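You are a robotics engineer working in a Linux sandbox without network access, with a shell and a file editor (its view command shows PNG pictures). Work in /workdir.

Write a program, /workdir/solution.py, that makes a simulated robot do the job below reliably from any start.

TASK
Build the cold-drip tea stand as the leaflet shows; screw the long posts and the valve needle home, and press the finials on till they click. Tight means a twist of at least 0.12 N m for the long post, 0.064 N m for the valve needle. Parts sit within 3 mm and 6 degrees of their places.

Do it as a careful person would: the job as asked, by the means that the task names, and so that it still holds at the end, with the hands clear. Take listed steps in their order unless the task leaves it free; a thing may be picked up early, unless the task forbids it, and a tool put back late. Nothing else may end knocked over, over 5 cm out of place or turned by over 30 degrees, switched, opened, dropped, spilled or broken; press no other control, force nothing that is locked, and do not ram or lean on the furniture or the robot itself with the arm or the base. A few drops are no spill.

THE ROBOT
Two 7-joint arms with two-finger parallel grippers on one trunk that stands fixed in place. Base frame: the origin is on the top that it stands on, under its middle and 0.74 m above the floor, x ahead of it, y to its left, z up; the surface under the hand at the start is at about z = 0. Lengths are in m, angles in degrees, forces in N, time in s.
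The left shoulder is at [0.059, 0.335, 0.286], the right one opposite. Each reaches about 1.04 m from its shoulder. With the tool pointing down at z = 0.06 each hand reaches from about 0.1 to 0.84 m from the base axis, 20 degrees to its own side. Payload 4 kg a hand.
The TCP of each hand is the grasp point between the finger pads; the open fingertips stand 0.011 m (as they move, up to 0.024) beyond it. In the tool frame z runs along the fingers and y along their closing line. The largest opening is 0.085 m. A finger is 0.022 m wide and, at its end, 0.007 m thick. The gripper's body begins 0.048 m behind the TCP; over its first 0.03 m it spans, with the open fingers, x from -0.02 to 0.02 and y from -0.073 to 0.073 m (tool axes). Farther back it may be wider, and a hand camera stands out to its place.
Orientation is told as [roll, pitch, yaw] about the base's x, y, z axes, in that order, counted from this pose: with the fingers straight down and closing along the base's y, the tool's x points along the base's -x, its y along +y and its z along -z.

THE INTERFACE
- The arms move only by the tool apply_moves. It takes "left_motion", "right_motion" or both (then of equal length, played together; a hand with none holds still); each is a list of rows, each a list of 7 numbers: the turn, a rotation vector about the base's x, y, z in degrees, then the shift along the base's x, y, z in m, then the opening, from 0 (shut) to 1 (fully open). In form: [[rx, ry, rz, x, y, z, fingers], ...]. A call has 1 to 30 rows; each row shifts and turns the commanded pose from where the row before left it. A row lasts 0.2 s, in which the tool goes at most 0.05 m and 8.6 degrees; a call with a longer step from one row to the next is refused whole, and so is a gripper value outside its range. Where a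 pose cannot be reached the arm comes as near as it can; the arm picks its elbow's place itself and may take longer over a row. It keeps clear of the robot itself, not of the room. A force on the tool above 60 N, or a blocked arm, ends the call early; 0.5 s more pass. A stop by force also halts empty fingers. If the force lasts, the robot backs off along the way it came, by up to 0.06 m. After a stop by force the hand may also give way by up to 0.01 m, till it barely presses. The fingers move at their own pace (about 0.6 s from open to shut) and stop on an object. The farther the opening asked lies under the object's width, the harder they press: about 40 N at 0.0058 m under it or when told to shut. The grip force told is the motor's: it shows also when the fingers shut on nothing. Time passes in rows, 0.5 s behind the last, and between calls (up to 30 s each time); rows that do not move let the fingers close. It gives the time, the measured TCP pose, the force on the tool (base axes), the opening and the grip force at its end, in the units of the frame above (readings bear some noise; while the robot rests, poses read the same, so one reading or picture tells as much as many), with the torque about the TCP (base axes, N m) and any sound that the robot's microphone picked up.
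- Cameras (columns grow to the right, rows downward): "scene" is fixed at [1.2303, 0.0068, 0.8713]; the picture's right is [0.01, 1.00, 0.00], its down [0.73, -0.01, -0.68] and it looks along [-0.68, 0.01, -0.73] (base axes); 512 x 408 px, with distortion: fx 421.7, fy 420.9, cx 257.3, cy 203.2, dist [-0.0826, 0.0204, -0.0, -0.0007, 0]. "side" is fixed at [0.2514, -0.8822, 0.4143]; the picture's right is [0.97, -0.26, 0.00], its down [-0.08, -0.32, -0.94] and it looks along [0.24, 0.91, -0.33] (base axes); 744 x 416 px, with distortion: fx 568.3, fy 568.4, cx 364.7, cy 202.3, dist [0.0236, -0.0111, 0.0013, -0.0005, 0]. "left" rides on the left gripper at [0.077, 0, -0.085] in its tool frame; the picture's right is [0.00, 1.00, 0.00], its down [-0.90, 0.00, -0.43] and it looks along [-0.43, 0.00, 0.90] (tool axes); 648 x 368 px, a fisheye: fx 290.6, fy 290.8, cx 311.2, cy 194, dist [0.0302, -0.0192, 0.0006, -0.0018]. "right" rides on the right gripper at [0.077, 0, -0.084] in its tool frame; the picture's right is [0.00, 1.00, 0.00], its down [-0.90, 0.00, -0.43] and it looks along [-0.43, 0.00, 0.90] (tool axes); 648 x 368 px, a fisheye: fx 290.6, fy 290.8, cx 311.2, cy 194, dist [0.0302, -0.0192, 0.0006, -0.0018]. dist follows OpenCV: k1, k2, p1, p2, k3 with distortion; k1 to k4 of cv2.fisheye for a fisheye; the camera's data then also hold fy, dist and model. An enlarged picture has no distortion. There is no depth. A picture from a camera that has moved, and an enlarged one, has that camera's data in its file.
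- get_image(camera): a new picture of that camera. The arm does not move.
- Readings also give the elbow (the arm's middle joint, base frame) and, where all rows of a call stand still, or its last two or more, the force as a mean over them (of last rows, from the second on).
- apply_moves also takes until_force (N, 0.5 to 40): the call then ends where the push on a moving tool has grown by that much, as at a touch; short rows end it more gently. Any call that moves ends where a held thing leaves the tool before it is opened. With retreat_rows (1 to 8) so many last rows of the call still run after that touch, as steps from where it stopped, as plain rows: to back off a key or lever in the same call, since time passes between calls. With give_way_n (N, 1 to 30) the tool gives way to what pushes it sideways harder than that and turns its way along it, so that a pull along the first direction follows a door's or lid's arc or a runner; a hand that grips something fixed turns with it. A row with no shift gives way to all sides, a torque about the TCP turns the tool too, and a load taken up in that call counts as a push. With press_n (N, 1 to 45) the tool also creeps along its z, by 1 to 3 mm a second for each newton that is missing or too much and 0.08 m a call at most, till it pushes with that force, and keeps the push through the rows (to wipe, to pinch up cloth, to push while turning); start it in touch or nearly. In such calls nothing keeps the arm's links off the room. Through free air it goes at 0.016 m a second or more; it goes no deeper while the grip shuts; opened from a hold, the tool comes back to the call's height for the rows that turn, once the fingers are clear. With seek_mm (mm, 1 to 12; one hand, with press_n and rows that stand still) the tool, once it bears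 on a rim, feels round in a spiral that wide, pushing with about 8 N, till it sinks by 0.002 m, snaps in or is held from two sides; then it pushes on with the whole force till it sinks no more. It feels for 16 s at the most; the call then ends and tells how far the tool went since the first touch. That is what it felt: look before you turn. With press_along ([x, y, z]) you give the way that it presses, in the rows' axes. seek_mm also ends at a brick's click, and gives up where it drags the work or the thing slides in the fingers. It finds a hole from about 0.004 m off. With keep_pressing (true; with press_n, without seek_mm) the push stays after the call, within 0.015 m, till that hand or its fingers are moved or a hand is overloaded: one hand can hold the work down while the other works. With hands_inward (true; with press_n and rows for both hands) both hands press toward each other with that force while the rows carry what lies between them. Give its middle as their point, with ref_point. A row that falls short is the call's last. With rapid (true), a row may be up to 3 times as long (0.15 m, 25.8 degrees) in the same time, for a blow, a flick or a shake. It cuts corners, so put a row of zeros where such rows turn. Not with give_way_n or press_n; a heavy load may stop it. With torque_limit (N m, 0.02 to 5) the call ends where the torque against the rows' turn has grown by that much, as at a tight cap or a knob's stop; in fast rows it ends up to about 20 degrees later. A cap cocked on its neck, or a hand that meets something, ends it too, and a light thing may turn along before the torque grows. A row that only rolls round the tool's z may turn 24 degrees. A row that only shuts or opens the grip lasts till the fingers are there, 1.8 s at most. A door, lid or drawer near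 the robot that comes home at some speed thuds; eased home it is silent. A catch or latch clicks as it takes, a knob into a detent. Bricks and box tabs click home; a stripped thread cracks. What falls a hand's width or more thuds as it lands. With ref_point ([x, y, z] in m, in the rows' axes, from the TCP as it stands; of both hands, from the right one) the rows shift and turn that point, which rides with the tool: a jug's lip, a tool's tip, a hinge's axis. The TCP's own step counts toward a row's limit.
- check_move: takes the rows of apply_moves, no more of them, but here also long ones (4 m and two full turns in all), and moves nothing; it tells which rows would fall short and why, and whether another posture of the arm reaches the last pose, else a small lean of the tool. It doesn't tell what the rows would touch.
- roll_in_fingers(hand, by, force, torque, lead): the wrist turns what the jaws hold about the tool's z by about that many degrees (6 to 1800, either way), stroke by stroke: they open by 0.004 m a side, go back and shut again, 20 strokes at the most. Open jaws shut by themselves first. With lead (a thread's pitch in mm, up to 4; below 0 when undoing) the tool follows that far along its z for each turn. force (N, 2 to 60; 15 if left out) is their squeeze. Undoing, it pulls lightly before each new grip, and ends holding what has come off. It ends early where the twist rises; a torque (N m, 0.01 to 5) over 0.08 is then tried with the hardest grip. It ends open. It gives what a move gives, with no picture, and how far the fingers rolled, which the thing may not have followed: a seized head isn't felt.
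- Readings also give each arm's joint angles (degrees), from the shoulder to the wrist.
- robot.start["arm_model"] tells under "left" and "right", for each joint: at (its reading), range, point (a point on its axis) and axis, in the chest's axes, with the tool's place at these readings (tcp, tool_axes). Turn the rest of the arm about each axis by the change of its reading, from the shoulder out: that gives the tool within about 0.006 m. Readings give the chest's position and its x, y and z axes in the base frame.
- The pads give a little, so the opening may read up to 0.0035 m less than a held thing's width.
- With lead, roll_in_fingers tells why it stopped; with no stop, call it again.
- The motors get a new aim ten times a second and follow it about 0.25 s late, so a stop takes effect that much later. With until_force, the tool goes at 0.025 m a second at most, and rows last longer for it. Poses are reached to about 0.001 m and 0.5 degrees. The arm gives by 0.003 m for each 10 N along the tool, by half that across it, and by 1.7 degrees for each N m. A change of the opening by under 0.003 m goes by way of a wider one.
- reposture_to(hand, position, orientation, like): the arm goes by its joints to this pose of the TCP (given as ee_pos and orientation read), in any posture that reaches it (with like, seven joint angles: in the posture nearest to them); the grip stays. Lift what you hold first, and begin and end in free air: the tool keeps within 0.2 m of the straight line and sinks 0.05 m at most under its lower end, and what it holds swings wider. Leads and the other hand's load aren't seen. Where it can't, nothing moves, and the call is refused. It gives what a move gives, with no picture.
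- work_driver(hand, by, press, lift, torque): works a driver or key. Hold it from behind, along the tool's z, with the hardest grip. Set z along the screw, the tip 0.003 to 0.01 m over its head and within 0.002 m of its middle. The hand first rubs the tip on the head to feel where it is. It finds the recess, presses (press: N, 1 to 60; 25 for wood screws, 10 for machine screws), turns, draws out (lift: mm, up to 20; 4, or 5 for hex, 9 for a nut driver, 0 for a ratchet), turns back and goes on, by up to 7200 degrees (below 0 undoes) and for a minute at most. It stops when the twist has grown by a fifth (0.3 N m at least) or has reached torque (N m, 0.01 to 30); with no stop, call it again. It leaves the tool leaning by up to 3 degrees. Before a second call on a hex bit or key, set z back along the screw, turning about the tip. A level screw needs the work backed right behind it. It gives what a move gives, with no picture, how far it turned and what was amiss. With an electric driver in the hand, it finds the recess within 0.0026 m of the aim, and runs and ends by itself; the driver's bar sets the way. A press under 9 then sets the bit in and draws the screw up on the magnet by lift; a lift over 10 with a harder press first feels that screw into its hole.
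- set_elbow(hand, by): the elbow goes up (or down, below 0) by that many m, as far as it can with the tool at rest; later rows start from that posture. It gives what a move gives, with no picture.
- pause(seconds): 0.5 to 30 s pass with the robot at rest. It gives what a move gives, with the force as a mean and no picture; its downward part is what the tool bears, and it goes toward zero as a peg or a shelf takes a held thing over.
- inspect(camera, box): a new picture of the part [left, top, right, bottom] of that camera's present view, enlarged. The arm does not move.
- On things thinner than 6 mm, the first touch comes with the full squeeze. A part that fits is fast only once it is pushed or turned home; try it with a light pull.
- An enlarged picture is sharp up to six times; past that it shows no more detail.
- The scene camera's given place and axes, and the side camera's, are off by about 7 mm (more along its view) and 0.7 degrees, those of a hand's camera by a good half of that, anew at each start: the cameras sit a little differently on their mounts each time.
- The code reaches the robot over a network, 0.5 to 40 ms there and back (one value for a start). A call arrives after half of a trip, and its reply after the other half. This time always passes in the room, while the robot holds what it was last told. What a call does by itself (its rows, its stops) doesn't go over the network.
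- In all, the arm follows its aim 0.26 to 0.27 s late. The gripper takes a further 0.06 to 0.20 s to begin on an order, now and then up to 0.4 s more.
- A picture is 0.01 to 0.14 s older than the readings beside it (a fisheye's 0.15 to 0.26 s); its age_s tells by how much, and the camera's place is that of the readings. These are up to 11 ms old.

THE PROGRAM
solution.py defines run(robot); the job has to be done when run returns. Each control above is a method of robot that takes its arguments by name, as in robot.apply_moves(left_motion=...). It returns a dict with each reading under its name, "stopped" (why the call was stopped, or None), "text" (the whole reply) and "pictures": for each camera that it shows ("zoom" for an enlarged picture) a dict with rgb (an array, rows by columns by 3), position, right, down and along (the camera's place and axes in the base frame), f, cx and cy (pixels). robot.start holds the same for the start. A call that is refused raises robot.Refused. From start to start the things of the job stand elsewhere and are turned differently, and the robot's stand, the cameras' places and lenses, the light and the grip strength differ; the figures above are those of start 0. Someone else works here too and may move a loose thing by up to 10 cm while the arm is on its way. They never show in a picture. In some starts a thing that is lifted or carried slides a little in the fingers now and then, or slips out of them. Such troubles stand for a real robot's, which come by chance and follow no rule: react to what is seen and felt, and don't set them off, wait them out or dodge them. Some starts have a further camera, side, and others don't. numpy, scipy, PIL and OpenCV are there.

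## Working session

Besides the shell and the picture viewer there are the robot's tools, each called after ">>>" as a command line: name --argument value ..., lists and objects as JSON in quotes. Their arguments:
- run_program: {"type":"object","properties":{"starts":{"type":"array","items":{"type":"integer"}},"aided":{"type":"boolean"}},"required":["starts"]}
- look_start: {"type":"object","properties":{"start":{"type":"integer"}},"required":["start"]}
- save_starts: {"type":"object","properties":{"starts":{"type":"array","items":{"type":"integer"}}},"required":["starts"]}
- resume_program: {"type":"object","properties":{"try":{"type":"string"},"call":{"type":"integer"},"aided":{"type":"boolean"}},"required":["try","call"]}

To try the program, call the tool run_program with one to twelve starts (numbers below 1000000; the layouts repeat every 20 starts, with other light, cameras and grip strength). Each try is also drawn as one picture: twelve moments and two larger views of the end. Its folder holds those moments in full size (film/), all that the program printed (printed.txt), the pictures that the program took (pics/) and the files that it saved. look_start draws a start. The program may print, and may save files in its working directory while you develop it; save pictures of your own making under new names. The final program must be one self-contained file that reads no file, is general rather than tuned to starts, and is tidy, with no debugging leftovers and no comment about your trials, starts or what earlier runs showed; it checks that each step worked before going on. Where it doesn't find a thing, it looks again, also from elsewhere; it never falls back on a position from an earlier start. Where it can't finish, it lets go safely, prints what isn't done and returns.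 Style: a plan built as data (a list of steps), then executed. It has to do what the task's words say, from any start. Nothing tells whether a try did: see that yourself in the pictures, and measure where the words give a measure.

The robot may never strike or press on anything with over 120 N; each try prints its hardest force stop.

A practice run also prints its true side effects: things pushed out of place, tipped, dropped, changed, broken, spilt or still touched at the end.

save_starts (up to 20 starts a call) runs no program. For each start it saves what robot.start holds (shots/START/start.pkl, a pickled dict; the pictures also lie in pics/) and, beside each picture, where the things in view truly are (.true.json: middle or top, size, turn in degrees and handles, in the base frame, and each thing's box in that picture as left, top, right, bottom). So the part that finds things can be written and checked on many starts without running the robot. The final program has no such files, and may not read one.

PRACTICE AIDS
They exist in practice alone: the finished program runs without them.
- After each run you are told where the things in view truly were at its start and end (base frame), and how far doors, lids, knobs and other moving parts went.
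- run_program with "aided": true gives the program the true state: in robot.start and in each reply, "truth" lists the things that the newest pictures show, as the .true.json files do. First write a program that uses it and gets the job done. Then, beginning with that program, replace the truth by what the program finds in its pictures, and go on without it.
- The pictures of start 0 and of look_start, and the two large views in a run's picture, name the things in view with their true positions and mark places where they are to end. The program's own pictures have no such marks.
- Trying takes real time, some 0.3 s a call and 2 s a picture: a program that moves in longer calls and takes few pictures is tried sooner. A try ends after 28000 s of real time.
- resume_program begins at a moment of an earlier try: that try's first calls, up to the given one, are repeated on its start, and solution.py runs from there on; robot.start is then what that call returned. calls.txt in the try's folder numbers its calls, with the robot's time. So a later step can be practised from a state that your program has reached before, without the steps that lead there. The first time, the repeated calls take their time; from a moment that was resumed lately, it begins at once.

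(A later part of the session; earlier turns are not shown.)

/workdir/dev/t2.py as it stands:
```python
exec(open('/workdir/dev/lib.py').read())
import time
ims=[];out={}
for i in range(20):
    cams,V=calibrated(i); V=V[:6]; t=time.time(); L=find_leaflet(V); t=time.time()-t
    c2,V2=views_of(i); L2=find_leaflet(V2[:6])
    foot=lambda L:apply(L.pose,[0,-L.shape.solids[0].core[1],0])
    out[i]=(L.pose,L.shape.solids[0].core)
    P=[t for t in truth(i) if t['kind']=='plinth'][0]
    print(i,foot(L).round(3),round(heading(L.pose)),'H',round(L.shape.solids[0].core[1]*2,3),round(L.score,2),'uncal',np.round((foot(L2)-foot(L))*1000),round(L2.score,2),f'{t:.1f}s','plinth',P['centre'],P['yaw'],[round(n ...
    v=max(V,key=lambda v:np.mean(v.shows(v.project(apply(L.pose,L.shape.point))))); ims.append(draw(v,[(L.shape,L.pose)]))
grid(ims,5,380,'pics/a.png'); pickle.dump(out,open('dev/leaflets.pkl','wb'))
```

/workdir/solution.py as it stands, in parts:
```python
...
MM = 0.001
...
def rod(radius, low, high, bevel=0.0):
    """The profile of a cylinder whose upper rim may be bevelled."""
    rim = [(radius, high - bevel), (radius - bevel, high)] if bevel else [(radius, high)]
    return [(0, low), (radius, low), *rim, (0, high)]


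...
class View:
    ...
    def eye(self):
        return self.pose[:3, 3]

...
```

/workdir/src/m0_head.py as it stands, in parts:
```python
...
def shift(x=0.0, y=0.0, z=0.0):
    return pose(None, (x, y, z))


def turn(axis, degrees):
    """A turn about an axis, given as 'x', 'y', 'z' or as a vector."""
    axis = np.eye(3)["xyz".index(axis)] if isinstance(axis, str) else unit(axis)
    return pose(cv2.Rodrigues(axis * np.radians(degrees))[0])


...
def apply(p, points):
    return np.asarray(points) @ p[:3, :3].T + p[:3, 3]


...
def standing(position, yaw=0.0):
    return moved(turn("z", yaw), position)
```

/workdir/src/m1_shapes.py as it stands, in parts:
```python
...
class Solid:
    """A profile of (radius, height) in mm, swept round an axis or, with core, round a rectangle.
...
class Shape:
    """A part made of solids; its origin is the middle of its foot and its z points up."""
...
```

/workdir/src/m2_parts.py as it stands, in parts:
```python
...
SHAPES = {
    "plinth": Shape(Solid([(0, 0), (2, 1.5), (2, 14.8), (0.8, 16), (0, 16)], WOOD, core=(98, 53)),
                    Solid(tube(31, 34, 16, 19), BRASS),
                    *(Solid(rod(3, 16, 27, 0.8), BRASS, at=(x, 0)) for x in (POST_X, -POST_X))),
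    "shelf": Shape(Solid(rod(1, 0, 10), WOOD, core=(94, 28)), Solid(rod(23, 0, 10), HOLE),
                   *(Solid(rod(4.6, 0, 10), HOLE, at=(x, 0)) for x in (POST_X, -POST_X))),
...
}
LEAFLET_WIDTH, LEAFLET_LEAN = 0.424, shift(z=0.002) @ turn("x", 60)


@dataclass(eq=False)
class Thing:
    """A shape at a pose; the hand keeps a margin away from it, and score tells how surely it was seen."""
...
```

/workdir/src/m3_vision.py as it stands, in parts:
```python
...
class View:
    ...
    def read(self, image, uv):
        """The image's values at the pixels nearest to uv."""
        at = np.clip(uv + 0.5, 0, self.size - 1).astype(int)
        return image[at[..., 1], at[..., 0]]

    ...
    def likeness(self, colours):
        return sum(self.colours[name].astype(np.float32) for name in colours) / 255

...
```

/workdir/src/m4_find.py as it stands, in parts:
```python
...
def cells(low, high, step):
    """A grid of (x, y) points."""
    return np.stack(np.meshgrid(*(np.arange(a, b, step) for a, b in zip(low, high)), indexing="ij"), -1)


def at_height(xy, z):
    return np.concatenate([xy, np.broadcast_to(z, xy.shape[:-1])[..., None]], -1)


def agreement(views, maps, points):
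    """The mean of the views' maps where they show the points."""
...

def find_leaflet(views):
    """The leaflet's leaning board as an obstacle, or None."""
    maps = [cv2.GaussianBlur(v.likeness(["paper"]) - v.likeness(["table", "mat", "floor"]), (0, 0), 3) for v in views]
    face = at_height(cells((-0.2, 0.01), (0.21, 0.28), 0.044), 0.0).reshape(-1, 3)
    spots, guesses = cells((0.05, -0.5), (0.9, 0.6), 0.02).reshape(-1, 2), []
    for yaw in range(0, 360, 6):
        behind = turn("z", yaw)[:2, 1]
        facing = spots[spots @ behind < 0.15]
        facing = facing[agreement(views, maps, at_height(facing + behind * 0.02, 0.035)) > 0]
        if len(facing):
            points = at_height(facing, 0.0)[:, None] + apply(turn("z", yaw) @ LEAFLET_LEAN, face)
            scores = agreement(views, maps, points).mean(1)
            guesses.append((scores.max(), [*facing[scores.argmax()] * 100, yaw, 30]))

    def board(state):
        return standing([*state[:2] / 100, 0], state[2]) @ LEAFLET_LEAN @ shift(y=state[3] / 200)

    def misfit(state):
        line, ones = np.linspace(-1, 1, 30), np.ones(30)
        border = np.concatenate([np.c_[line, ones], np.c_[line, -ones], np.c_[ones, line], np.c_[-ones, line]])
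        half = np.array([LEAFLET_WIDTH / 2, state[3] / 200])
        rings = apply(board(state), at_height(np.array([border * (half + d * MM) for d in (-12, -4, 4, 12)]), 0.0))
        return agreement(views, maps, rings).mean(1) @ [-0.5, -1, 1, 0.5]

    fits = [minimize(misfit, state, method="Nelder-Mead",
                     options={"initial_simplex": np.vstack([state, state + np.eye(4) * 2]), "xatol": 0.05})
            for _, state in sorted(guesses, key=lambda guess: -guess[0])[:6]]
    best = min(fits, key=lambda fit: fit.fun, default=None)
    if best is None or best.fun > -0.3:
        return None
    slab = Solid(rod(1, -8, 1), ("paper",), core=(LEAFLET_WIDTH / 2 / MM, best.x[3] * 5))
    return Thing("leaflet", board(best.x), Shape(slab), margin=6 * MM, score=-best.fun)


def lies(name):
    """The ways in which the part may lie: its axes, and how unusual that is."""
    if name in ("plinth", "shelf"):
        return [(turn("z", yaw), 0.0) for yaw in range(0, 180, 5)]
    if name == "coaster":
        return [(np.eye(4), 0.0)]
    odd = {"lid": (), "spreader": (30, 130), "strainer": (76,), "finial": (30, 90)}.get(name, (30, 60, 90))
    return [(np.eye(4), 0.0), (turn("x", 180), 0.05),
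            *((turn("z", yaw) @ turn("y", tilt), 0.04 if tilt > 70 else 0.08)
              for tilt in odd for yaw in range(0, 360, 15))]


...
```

View /workdir/pics/a.png

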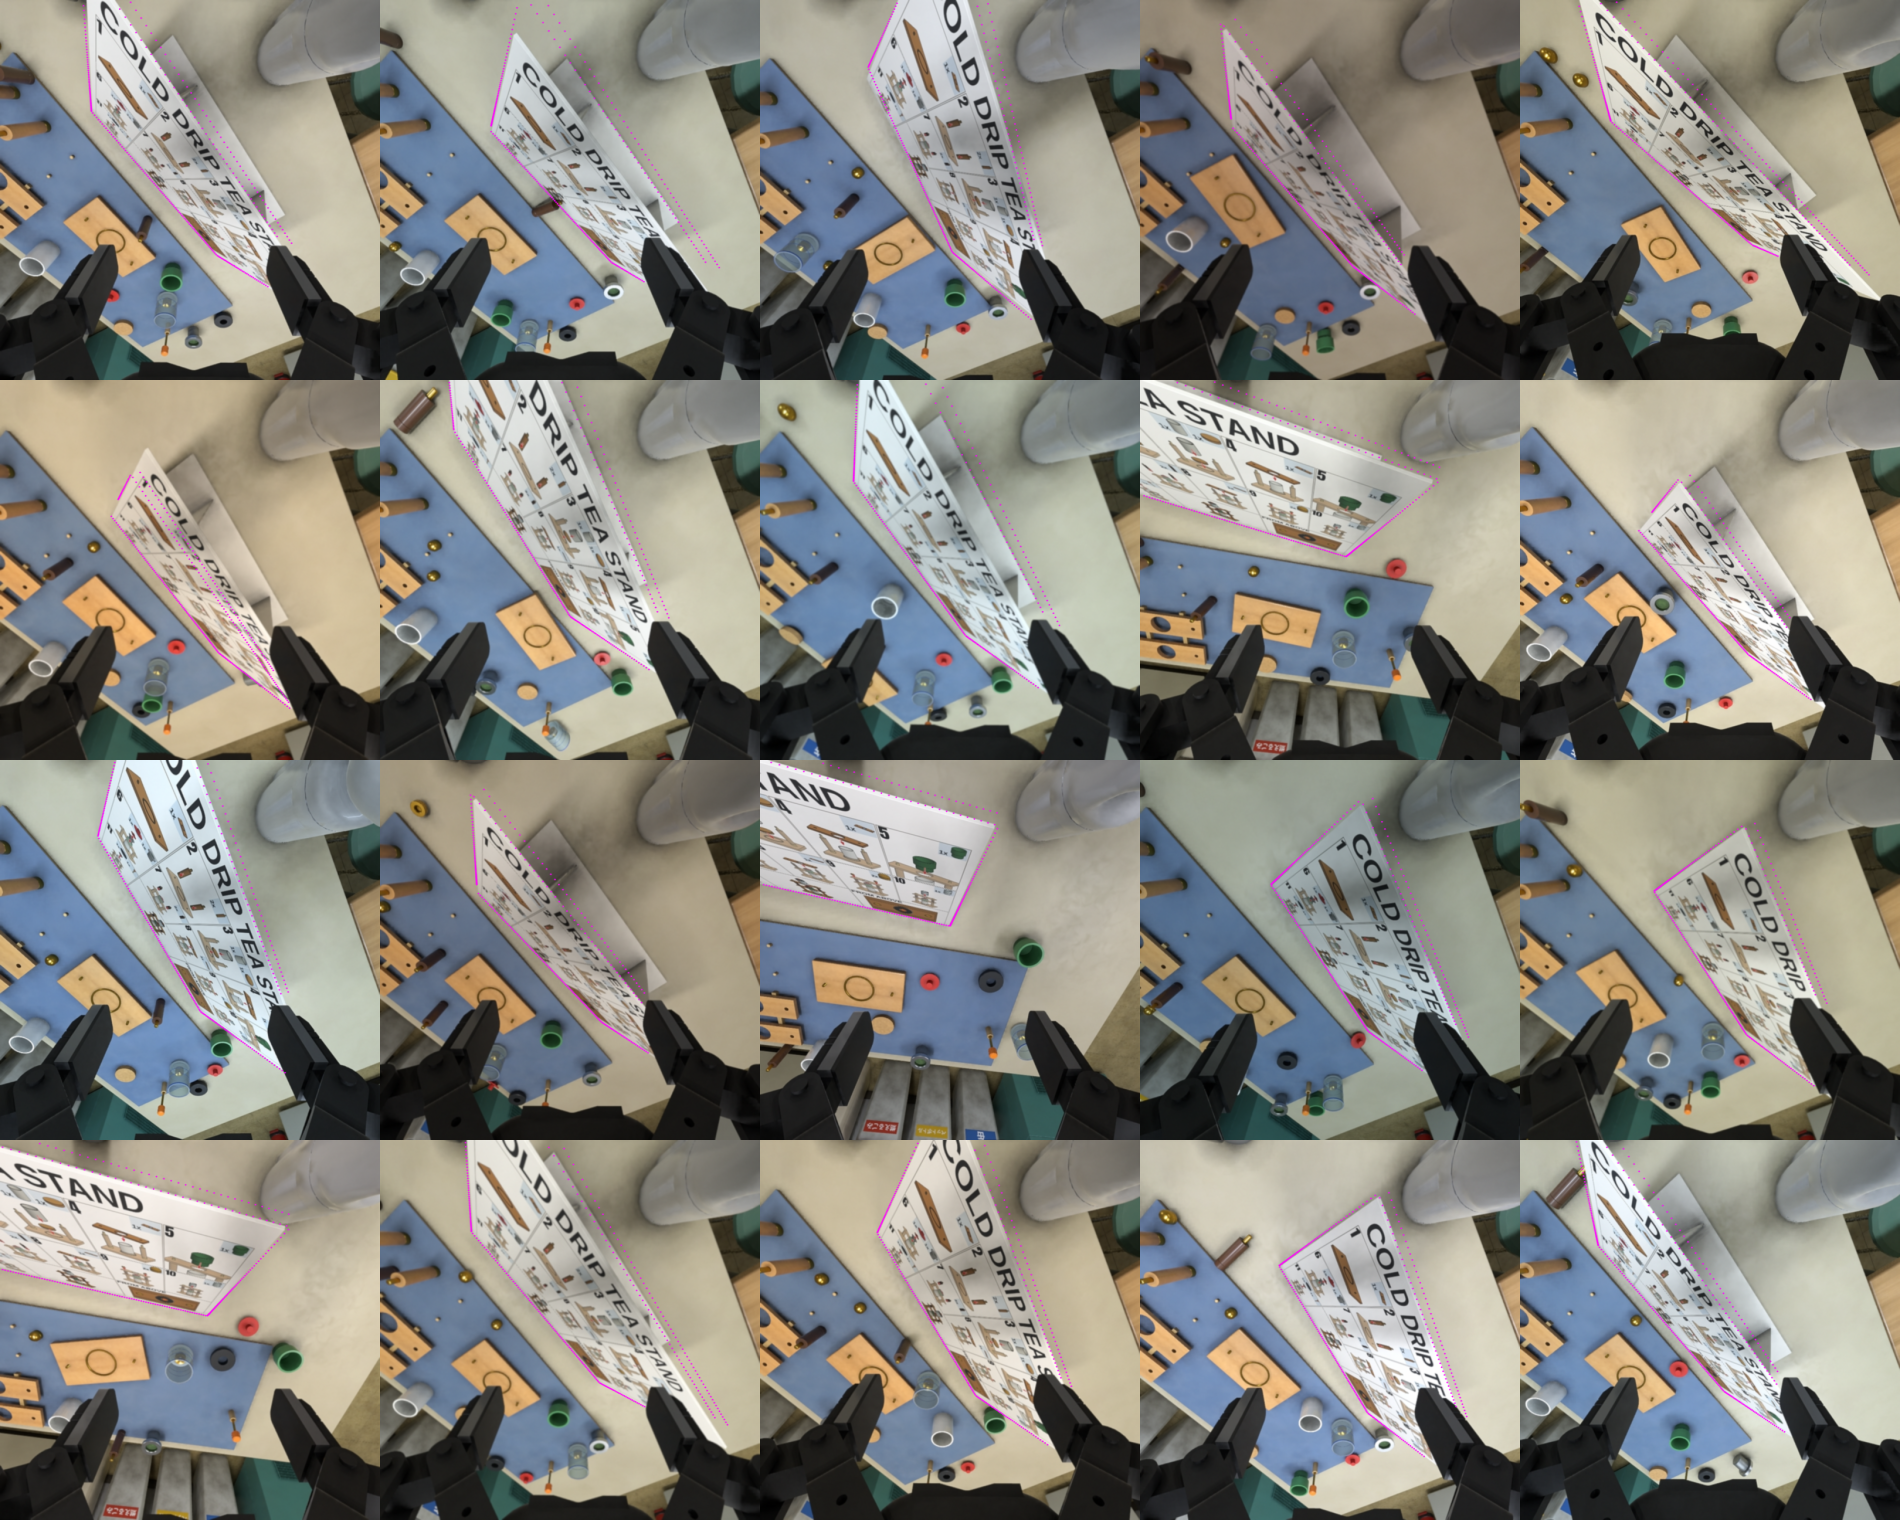

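```bash
cd /workdir; python3 - <<'E'
s=open('src/m4_find.py').read()
a=s.index('def find_leaflet'); b=s.index('def lies(name)')
s=s[:a]+'''def find_leaflet(views):
    """The leaflet's leaning board, or None."""
    maps = [cv2.GaussianBlur(v.likeness(["paper"]) - v.likeness(["table", "mat", "floor"]), (0, 0), 3) for v in views]
    half, line, ones = SHAPES["leaflet"].solids[0].core, np.linspace(-1, 1, 14), np.ones(14)
    border = np.concatenate([np.c_[line, ones], np.c_[line, -ones], np.c_[ones, line], np.c_[-ones, line]])
    lean = shift(z=0.002) @ turn("x", 60) @ shift(y=half[1])

    def contrast(feet, yaw, widths):
        """How much more like paper it is just inside the board's border than just outside."""
        rings = at_height(np.array([border * (half + side * w * MM) for w in widths for side in (-1, 1)]), 0.0)
        points = at_height(feet, 0.0)[:, None, None] + apply(turn("z", yaw) @ lean, rings)
        return agreement(views, maps, points).mean(2) @ np.resize([1, -1], len(rings)) / len(widths)

    spots, guesses = cells((0.05, -0.5), (0.9, 0.6), 0.015).reshape(-1, 2), []
    for yaw in range(0, 360, 5):
        behind = turn("z", yaw)[:2, 1]
        feet = spots[spots @ behind < 0.15]
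        feet = feet[agreement(views, maps, at_height(feet + behind * 0.02, 0.035)) > 0]
        if len(feet):
            scores = contrast(feet, yaw, [18])
            guesses.append((scores.max(), [*feet[scores.argmax()] * 100, yaw]))
    fits = [minimize(lambda s: -contrast(s[None, :2] / 100, s[2], [4, 12])[0], state, method="Nelder-Mead",
                     options={"initial_simplex": np.vstack([state, state + np.eye(3)]), "xatol": 0.05})
            for _, state in sorted(guesses, key=lambda guess: -guess[0])[:6]]
    best = min(fits, key=lambda fit: fit.fun, default=None)
    if best is None or best.fun > -0.25:
        return None
    return Thing("leaflet", standing([*best.x[:2] / 100, 0], best.x[2]) @ lean, margin=6 * MM, score=-best.fun)


'''+s[b:]
open('src/m4_find.py','w').write(s)
s=open('src/m2_parts.py').read()
s=s.replace('''}
LEAFLET_WIDTH, LEAFLET_LEAN = 0.424, shift(z=0.002) @ turn("x", 60)
''','''    "leaflet": Shape(Solid(rod(1, -8, 1), ("paper",), core=(212, 153))),
}
''')
open('src/m2_parts.py','w').write(s)
E
sed -i "s/,'plinth',P\['centre'\].*$/)/" dev/t2.py; OMP_NUM_THREADS=1 python3 dev/t2.py; grep -h -i -o "sound[^']*" runs/*/log.txt | sort | uniq -c | head; python3 -c "
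import pickle;s=pickle.load(open('shots/0/start.pkl','rb'));print(s.keys());print(s['arm_model']['left']);print({k:v for k,v in s['pictures']['left'].items() if k!='rgb'})"
```

```text
0 [0.349 0.154 0.002] 46 H 0.306 0.68 uncal [4. 4. 0.] 0.68 1.3s
1 [0.385 0.199 0.002] 49 H 0.306 0.75 uncal [2. 6. 0.] 0.62 1.4s
2 [0.328 0.155 0.002] 34 H 0.306 0.87 uncal [ 6. -4.  0.] 0.84 1.4s
3 [0.389 0.157 0.002] 46 H 0.306 0.86 uncal [ 1. -0.  0.] 0.77 1.3s
4 [0.351 0.175 0.002] 56 H 0.306 0.82 uncal [-1. -0.  0.] 0.69 1.3s
5 [0.406 0.186 0.002] 43 H 0.306 0.8 uncal [1. 2. 0.] 0.8 1.4s
6 [0.287 0.106 0.002] 37 H 0.306 0.58 uncal [-162. -140.    0.] 0.51 1.3s
7 [0.35  0.139 0.002] 42 H 0.306 0.71 uncal [4. 7. 0.] 0.7 1.5s
8 [0.273 0.032 0.002] 83 H 0.306 0.93 uncal [0. 2. 0.] 0.89 1.4s
9 [0.426 0.208 0.002] 47 H 0.306 0.73 uncal [-2.  4.  0.] 0.71 1.5s
10 [0.323 0.149 0.002] 37 H 0.306 0.8 uncal [-4. -5.  0.] 0.75 1.5s
11 [0.385 0.173 0.002] 49 H 0.306 0.84 uncal [2. 3. 0.] 0.72 1.3s
12 [ 0.273 -0.003  0.002] 87 H 0.306 1.09 uncal [ 1. -3.  0.] 1.09 1.4s
13 [0.387 0.219 0.002] 40 H 0.306 0.96 uncal [0. 2. 0.] 0.93 1.3s
14 [0.4   0.218 0.002] 39 H 0.306 0.92 uncal [-4.  0.  0.] 0.92 1.3s
15 [0.282 0.031 0.002] 87 H 0.306 0.99 uncal [7. 2. 0.] 0.93 1.3s
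16 [0.321 0.155 0.002] 47 H 0.306 0.74 uncal [2. 4. 0.] 0.72 1.4s
17 [0.343 0.176 0.002] 38 H 0.306 0.87 uncal [-2.  6.  0.] 0.84 1.4s
18 [0.386 0.216 0.002] 37 H 0.306 0.98 uncal [4. 8. 0.] 0.94 1.4s
19 [0.356 0.133 0.002] 45 H 0.306 0.69 uncal [1. 1. 0.] 0.56 1.5s
dict_keys(['stopped', 'text', 'clock', 'left_ee_pos', 'left_orientation', 'left_force', 'left_torque', 'left_grip_width', 'left_gripper_force', 'left_joint angles', 'left_elbow', 'right_ee_pos', 'right_orientation', 'right_force', 'right_torque', 'right_grip_width', 'right_gripper_force', 'right_joint angles', 'right_elbow', 'chest position', 'chest axes', 'pictures', 'arm_model'])
{'at': [-7.59, 13.23, -36.16, 89.53, 7.92, 79.84, 150.75], 'range': [[-175.0, 175.0], [-126.0, 126.0], [-175.0, 175.0], [2.0, 145.0], [-175.0, 175.0], [-117.0, 117.0], [-175.0, 175.0]], 'point': [[0.06, 0.33, -0.1283], [0.0593, 0.3353, 0.0], [0.1062, 0.348, 0.2048], [0.151, 0.3488, 0.4105], [0.327, 0.243, 0.3745], [0.4179, 0.1919, 0.3558], [0.4178, 0.1918, 0.1883]], 'axis': [[0.0, 0.0, -1.0], [-0.1321, 0.9912, 0.0], [0.2269, 0.0302, 0.9735], [0.4628, 0.8761, -0.1351], [0.8588, -0.4808, -0.1768], [0.4886, 0.8725, 0.0005], [-0.0001, 0.0006, -1.0]], 'slides': [False, False, False, False, False, False, False], 'tcp': [0.4178, 0.1919, 0.0463], 'tool_axes': [[-1.0, 0.0, 0.0001], [0.0, 1.0, 0.0006], [-0.0001, 0.0006, -1.0]]}
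{'position': array([0.341 , 0.1909, 0.4174]), 'right': array([9.e-04, 1.e+00, 7.e-04]), 'down': array([ 0.9034, -0.0011,  0.4288]), 'along': array([ 4.288e-01,  3.000e-04, -9.034e-01]), 'f': 290.6, 'cx': 311.2, 'cy': 194.0, 'fy': 290.8, 'dist': array([ 0.0302, -0.0192,  0.0006, -0.0018]), 'model': 'fisheye', 'age_s': 0.24}
```

```bash
cd /workdir; grep -h -E "roll|seek" runs/009_start0/log.txt runs/010_start0/log.txt | cut -c1-520 | head -14; ls runs/010_start0; head -5 runs/010_start0/calls.txt | cut -c1-300
```

```text
16 seek r t 33.8 [0.5367, 0.1061, 0.1109] [-0.6, -1.0, -44.6] F [2.3, 4.4, 8.0] T [0.31, -0.09, 0.05] w 0.0217 40.0 q7 87.3  ['the right tool went since the first touch: [-0.0002, 0.0003, -0.0007]']
17 roll r t 83.1 [0.5371, 0.1045, 0.1097] [1.5, 1.1, 136.5] F [0.2, -0.5, 0.4] T [-0.02, 0.0, -0.04] w 0.0325 0.0 q7 -79.4  ['fingers rolled: 720.0', 'strokes: 5']
19 roll r t 149.8 [0.5379, 0.104, 0.1095] [0.4, -0.9, -156.4] F [0.0, 0.3, -0.8] T [0.04, -0.02, 0.0] w 0.0325 0.1 q7 -19.2 the twist at the wrist rose to the torque asked for ['fingers rolled: 684.0', 'strokes: 7', 'stopped: the twist at the wrist rose to the torque asked for']
36 seek r t 171.3 [0.4312, -0.0014, 0.1123] [-0.2, 1.0, -45.5] F [-0.6, -0.2, 1.8] T [-0.04, 0.03, -0.01] w 0.022 39.7 q7 78.6 stopped in row 2 (right hand): it sank and bears again, or is held from two sides; the commanded pose is now the measured one ['the right tool went since the first touch: [0.0005, -0.0021, -0.0057]', 'stopped in row 2 (right hand): it sank and bears again, or is held from two sides; the commanded pose is now the measured one']
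37 roll r t 219.7 [0.4299, -0.0004, 0.1111] [0.0, -1.9, 134.2] F [0.1, 0.0, -1.0] T [0.0, -0.02, -0.01] w 0.0323 0.0 q7 -74.1  ['fingers rolled: 720.0', 'strokes: 5']
39 roll r t 287.8 [0.4302, -0.0014, 0.1098] [-0.5, -0.7, -152.2] F [0.1, 0.0, 0.3] T [0.02, 0.0, 0.01] w 0.0323 0.0 q7 -15.9 the twist at the wrist rose to the torque asked for ['fingers rolled: 686.0', 'strokes: 7', 'stopped: the twist at the wrist rose to the torque asked for']
10 seek r t 16.1 [0.5379, 0.1058, 0.1114] [-0.2, 0.3, -44.9] F [0.2, -0.1, 0.0] T [0.06, -0.01, -0.02] w 0.022 39.7 q7 88.7 stopped in row 2 (right hand): it sank and bears again, or is held from two sides; the commanded pos ['the right tool went since the first touch: [-0.0004, -0.0002, -0.0051]']
11 roll r t 79.8 [0.5382, 0.1065, 0.1086] [0.1, -0.8, 44.8] F [0.2, 0.1, 0.4] T [0.02, 0.0, 0.02] w 0.0326 0.0 q7 -163.4  ['fingers rolled: 990.0', 'strokes: 6']
21 seek r t 105.0 [0.2135, -0.1302, 0.1216] [0.5, 0.1, -44.7] F [-0.2, 0.3, -1.0] T [-0.01, 0.0, 0.0] w 0.022 39.8 q7 -172.8  
22 roll r t 107.1 [0.2135, -0.1302, 0.1216] [0.5, 0.1, -44.7] F [-0.4, -0.1, 0.1] T [-0.02, -0.04, 0.0] w 0.022 39.8 q7 -172.8 the wrist has no room to roll ['fingers rolled: 0.0', 'strokes: 0']
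calls.txt
film
film.png
log.pkl
log.txt
pics
printed.txt
solution.py
1 2.3 s apply_moves
2 4.3 s apply_moves
3 5.5 s apply_moves
4 6.8 s apply_moves
5 8.2 s apply_moves
```

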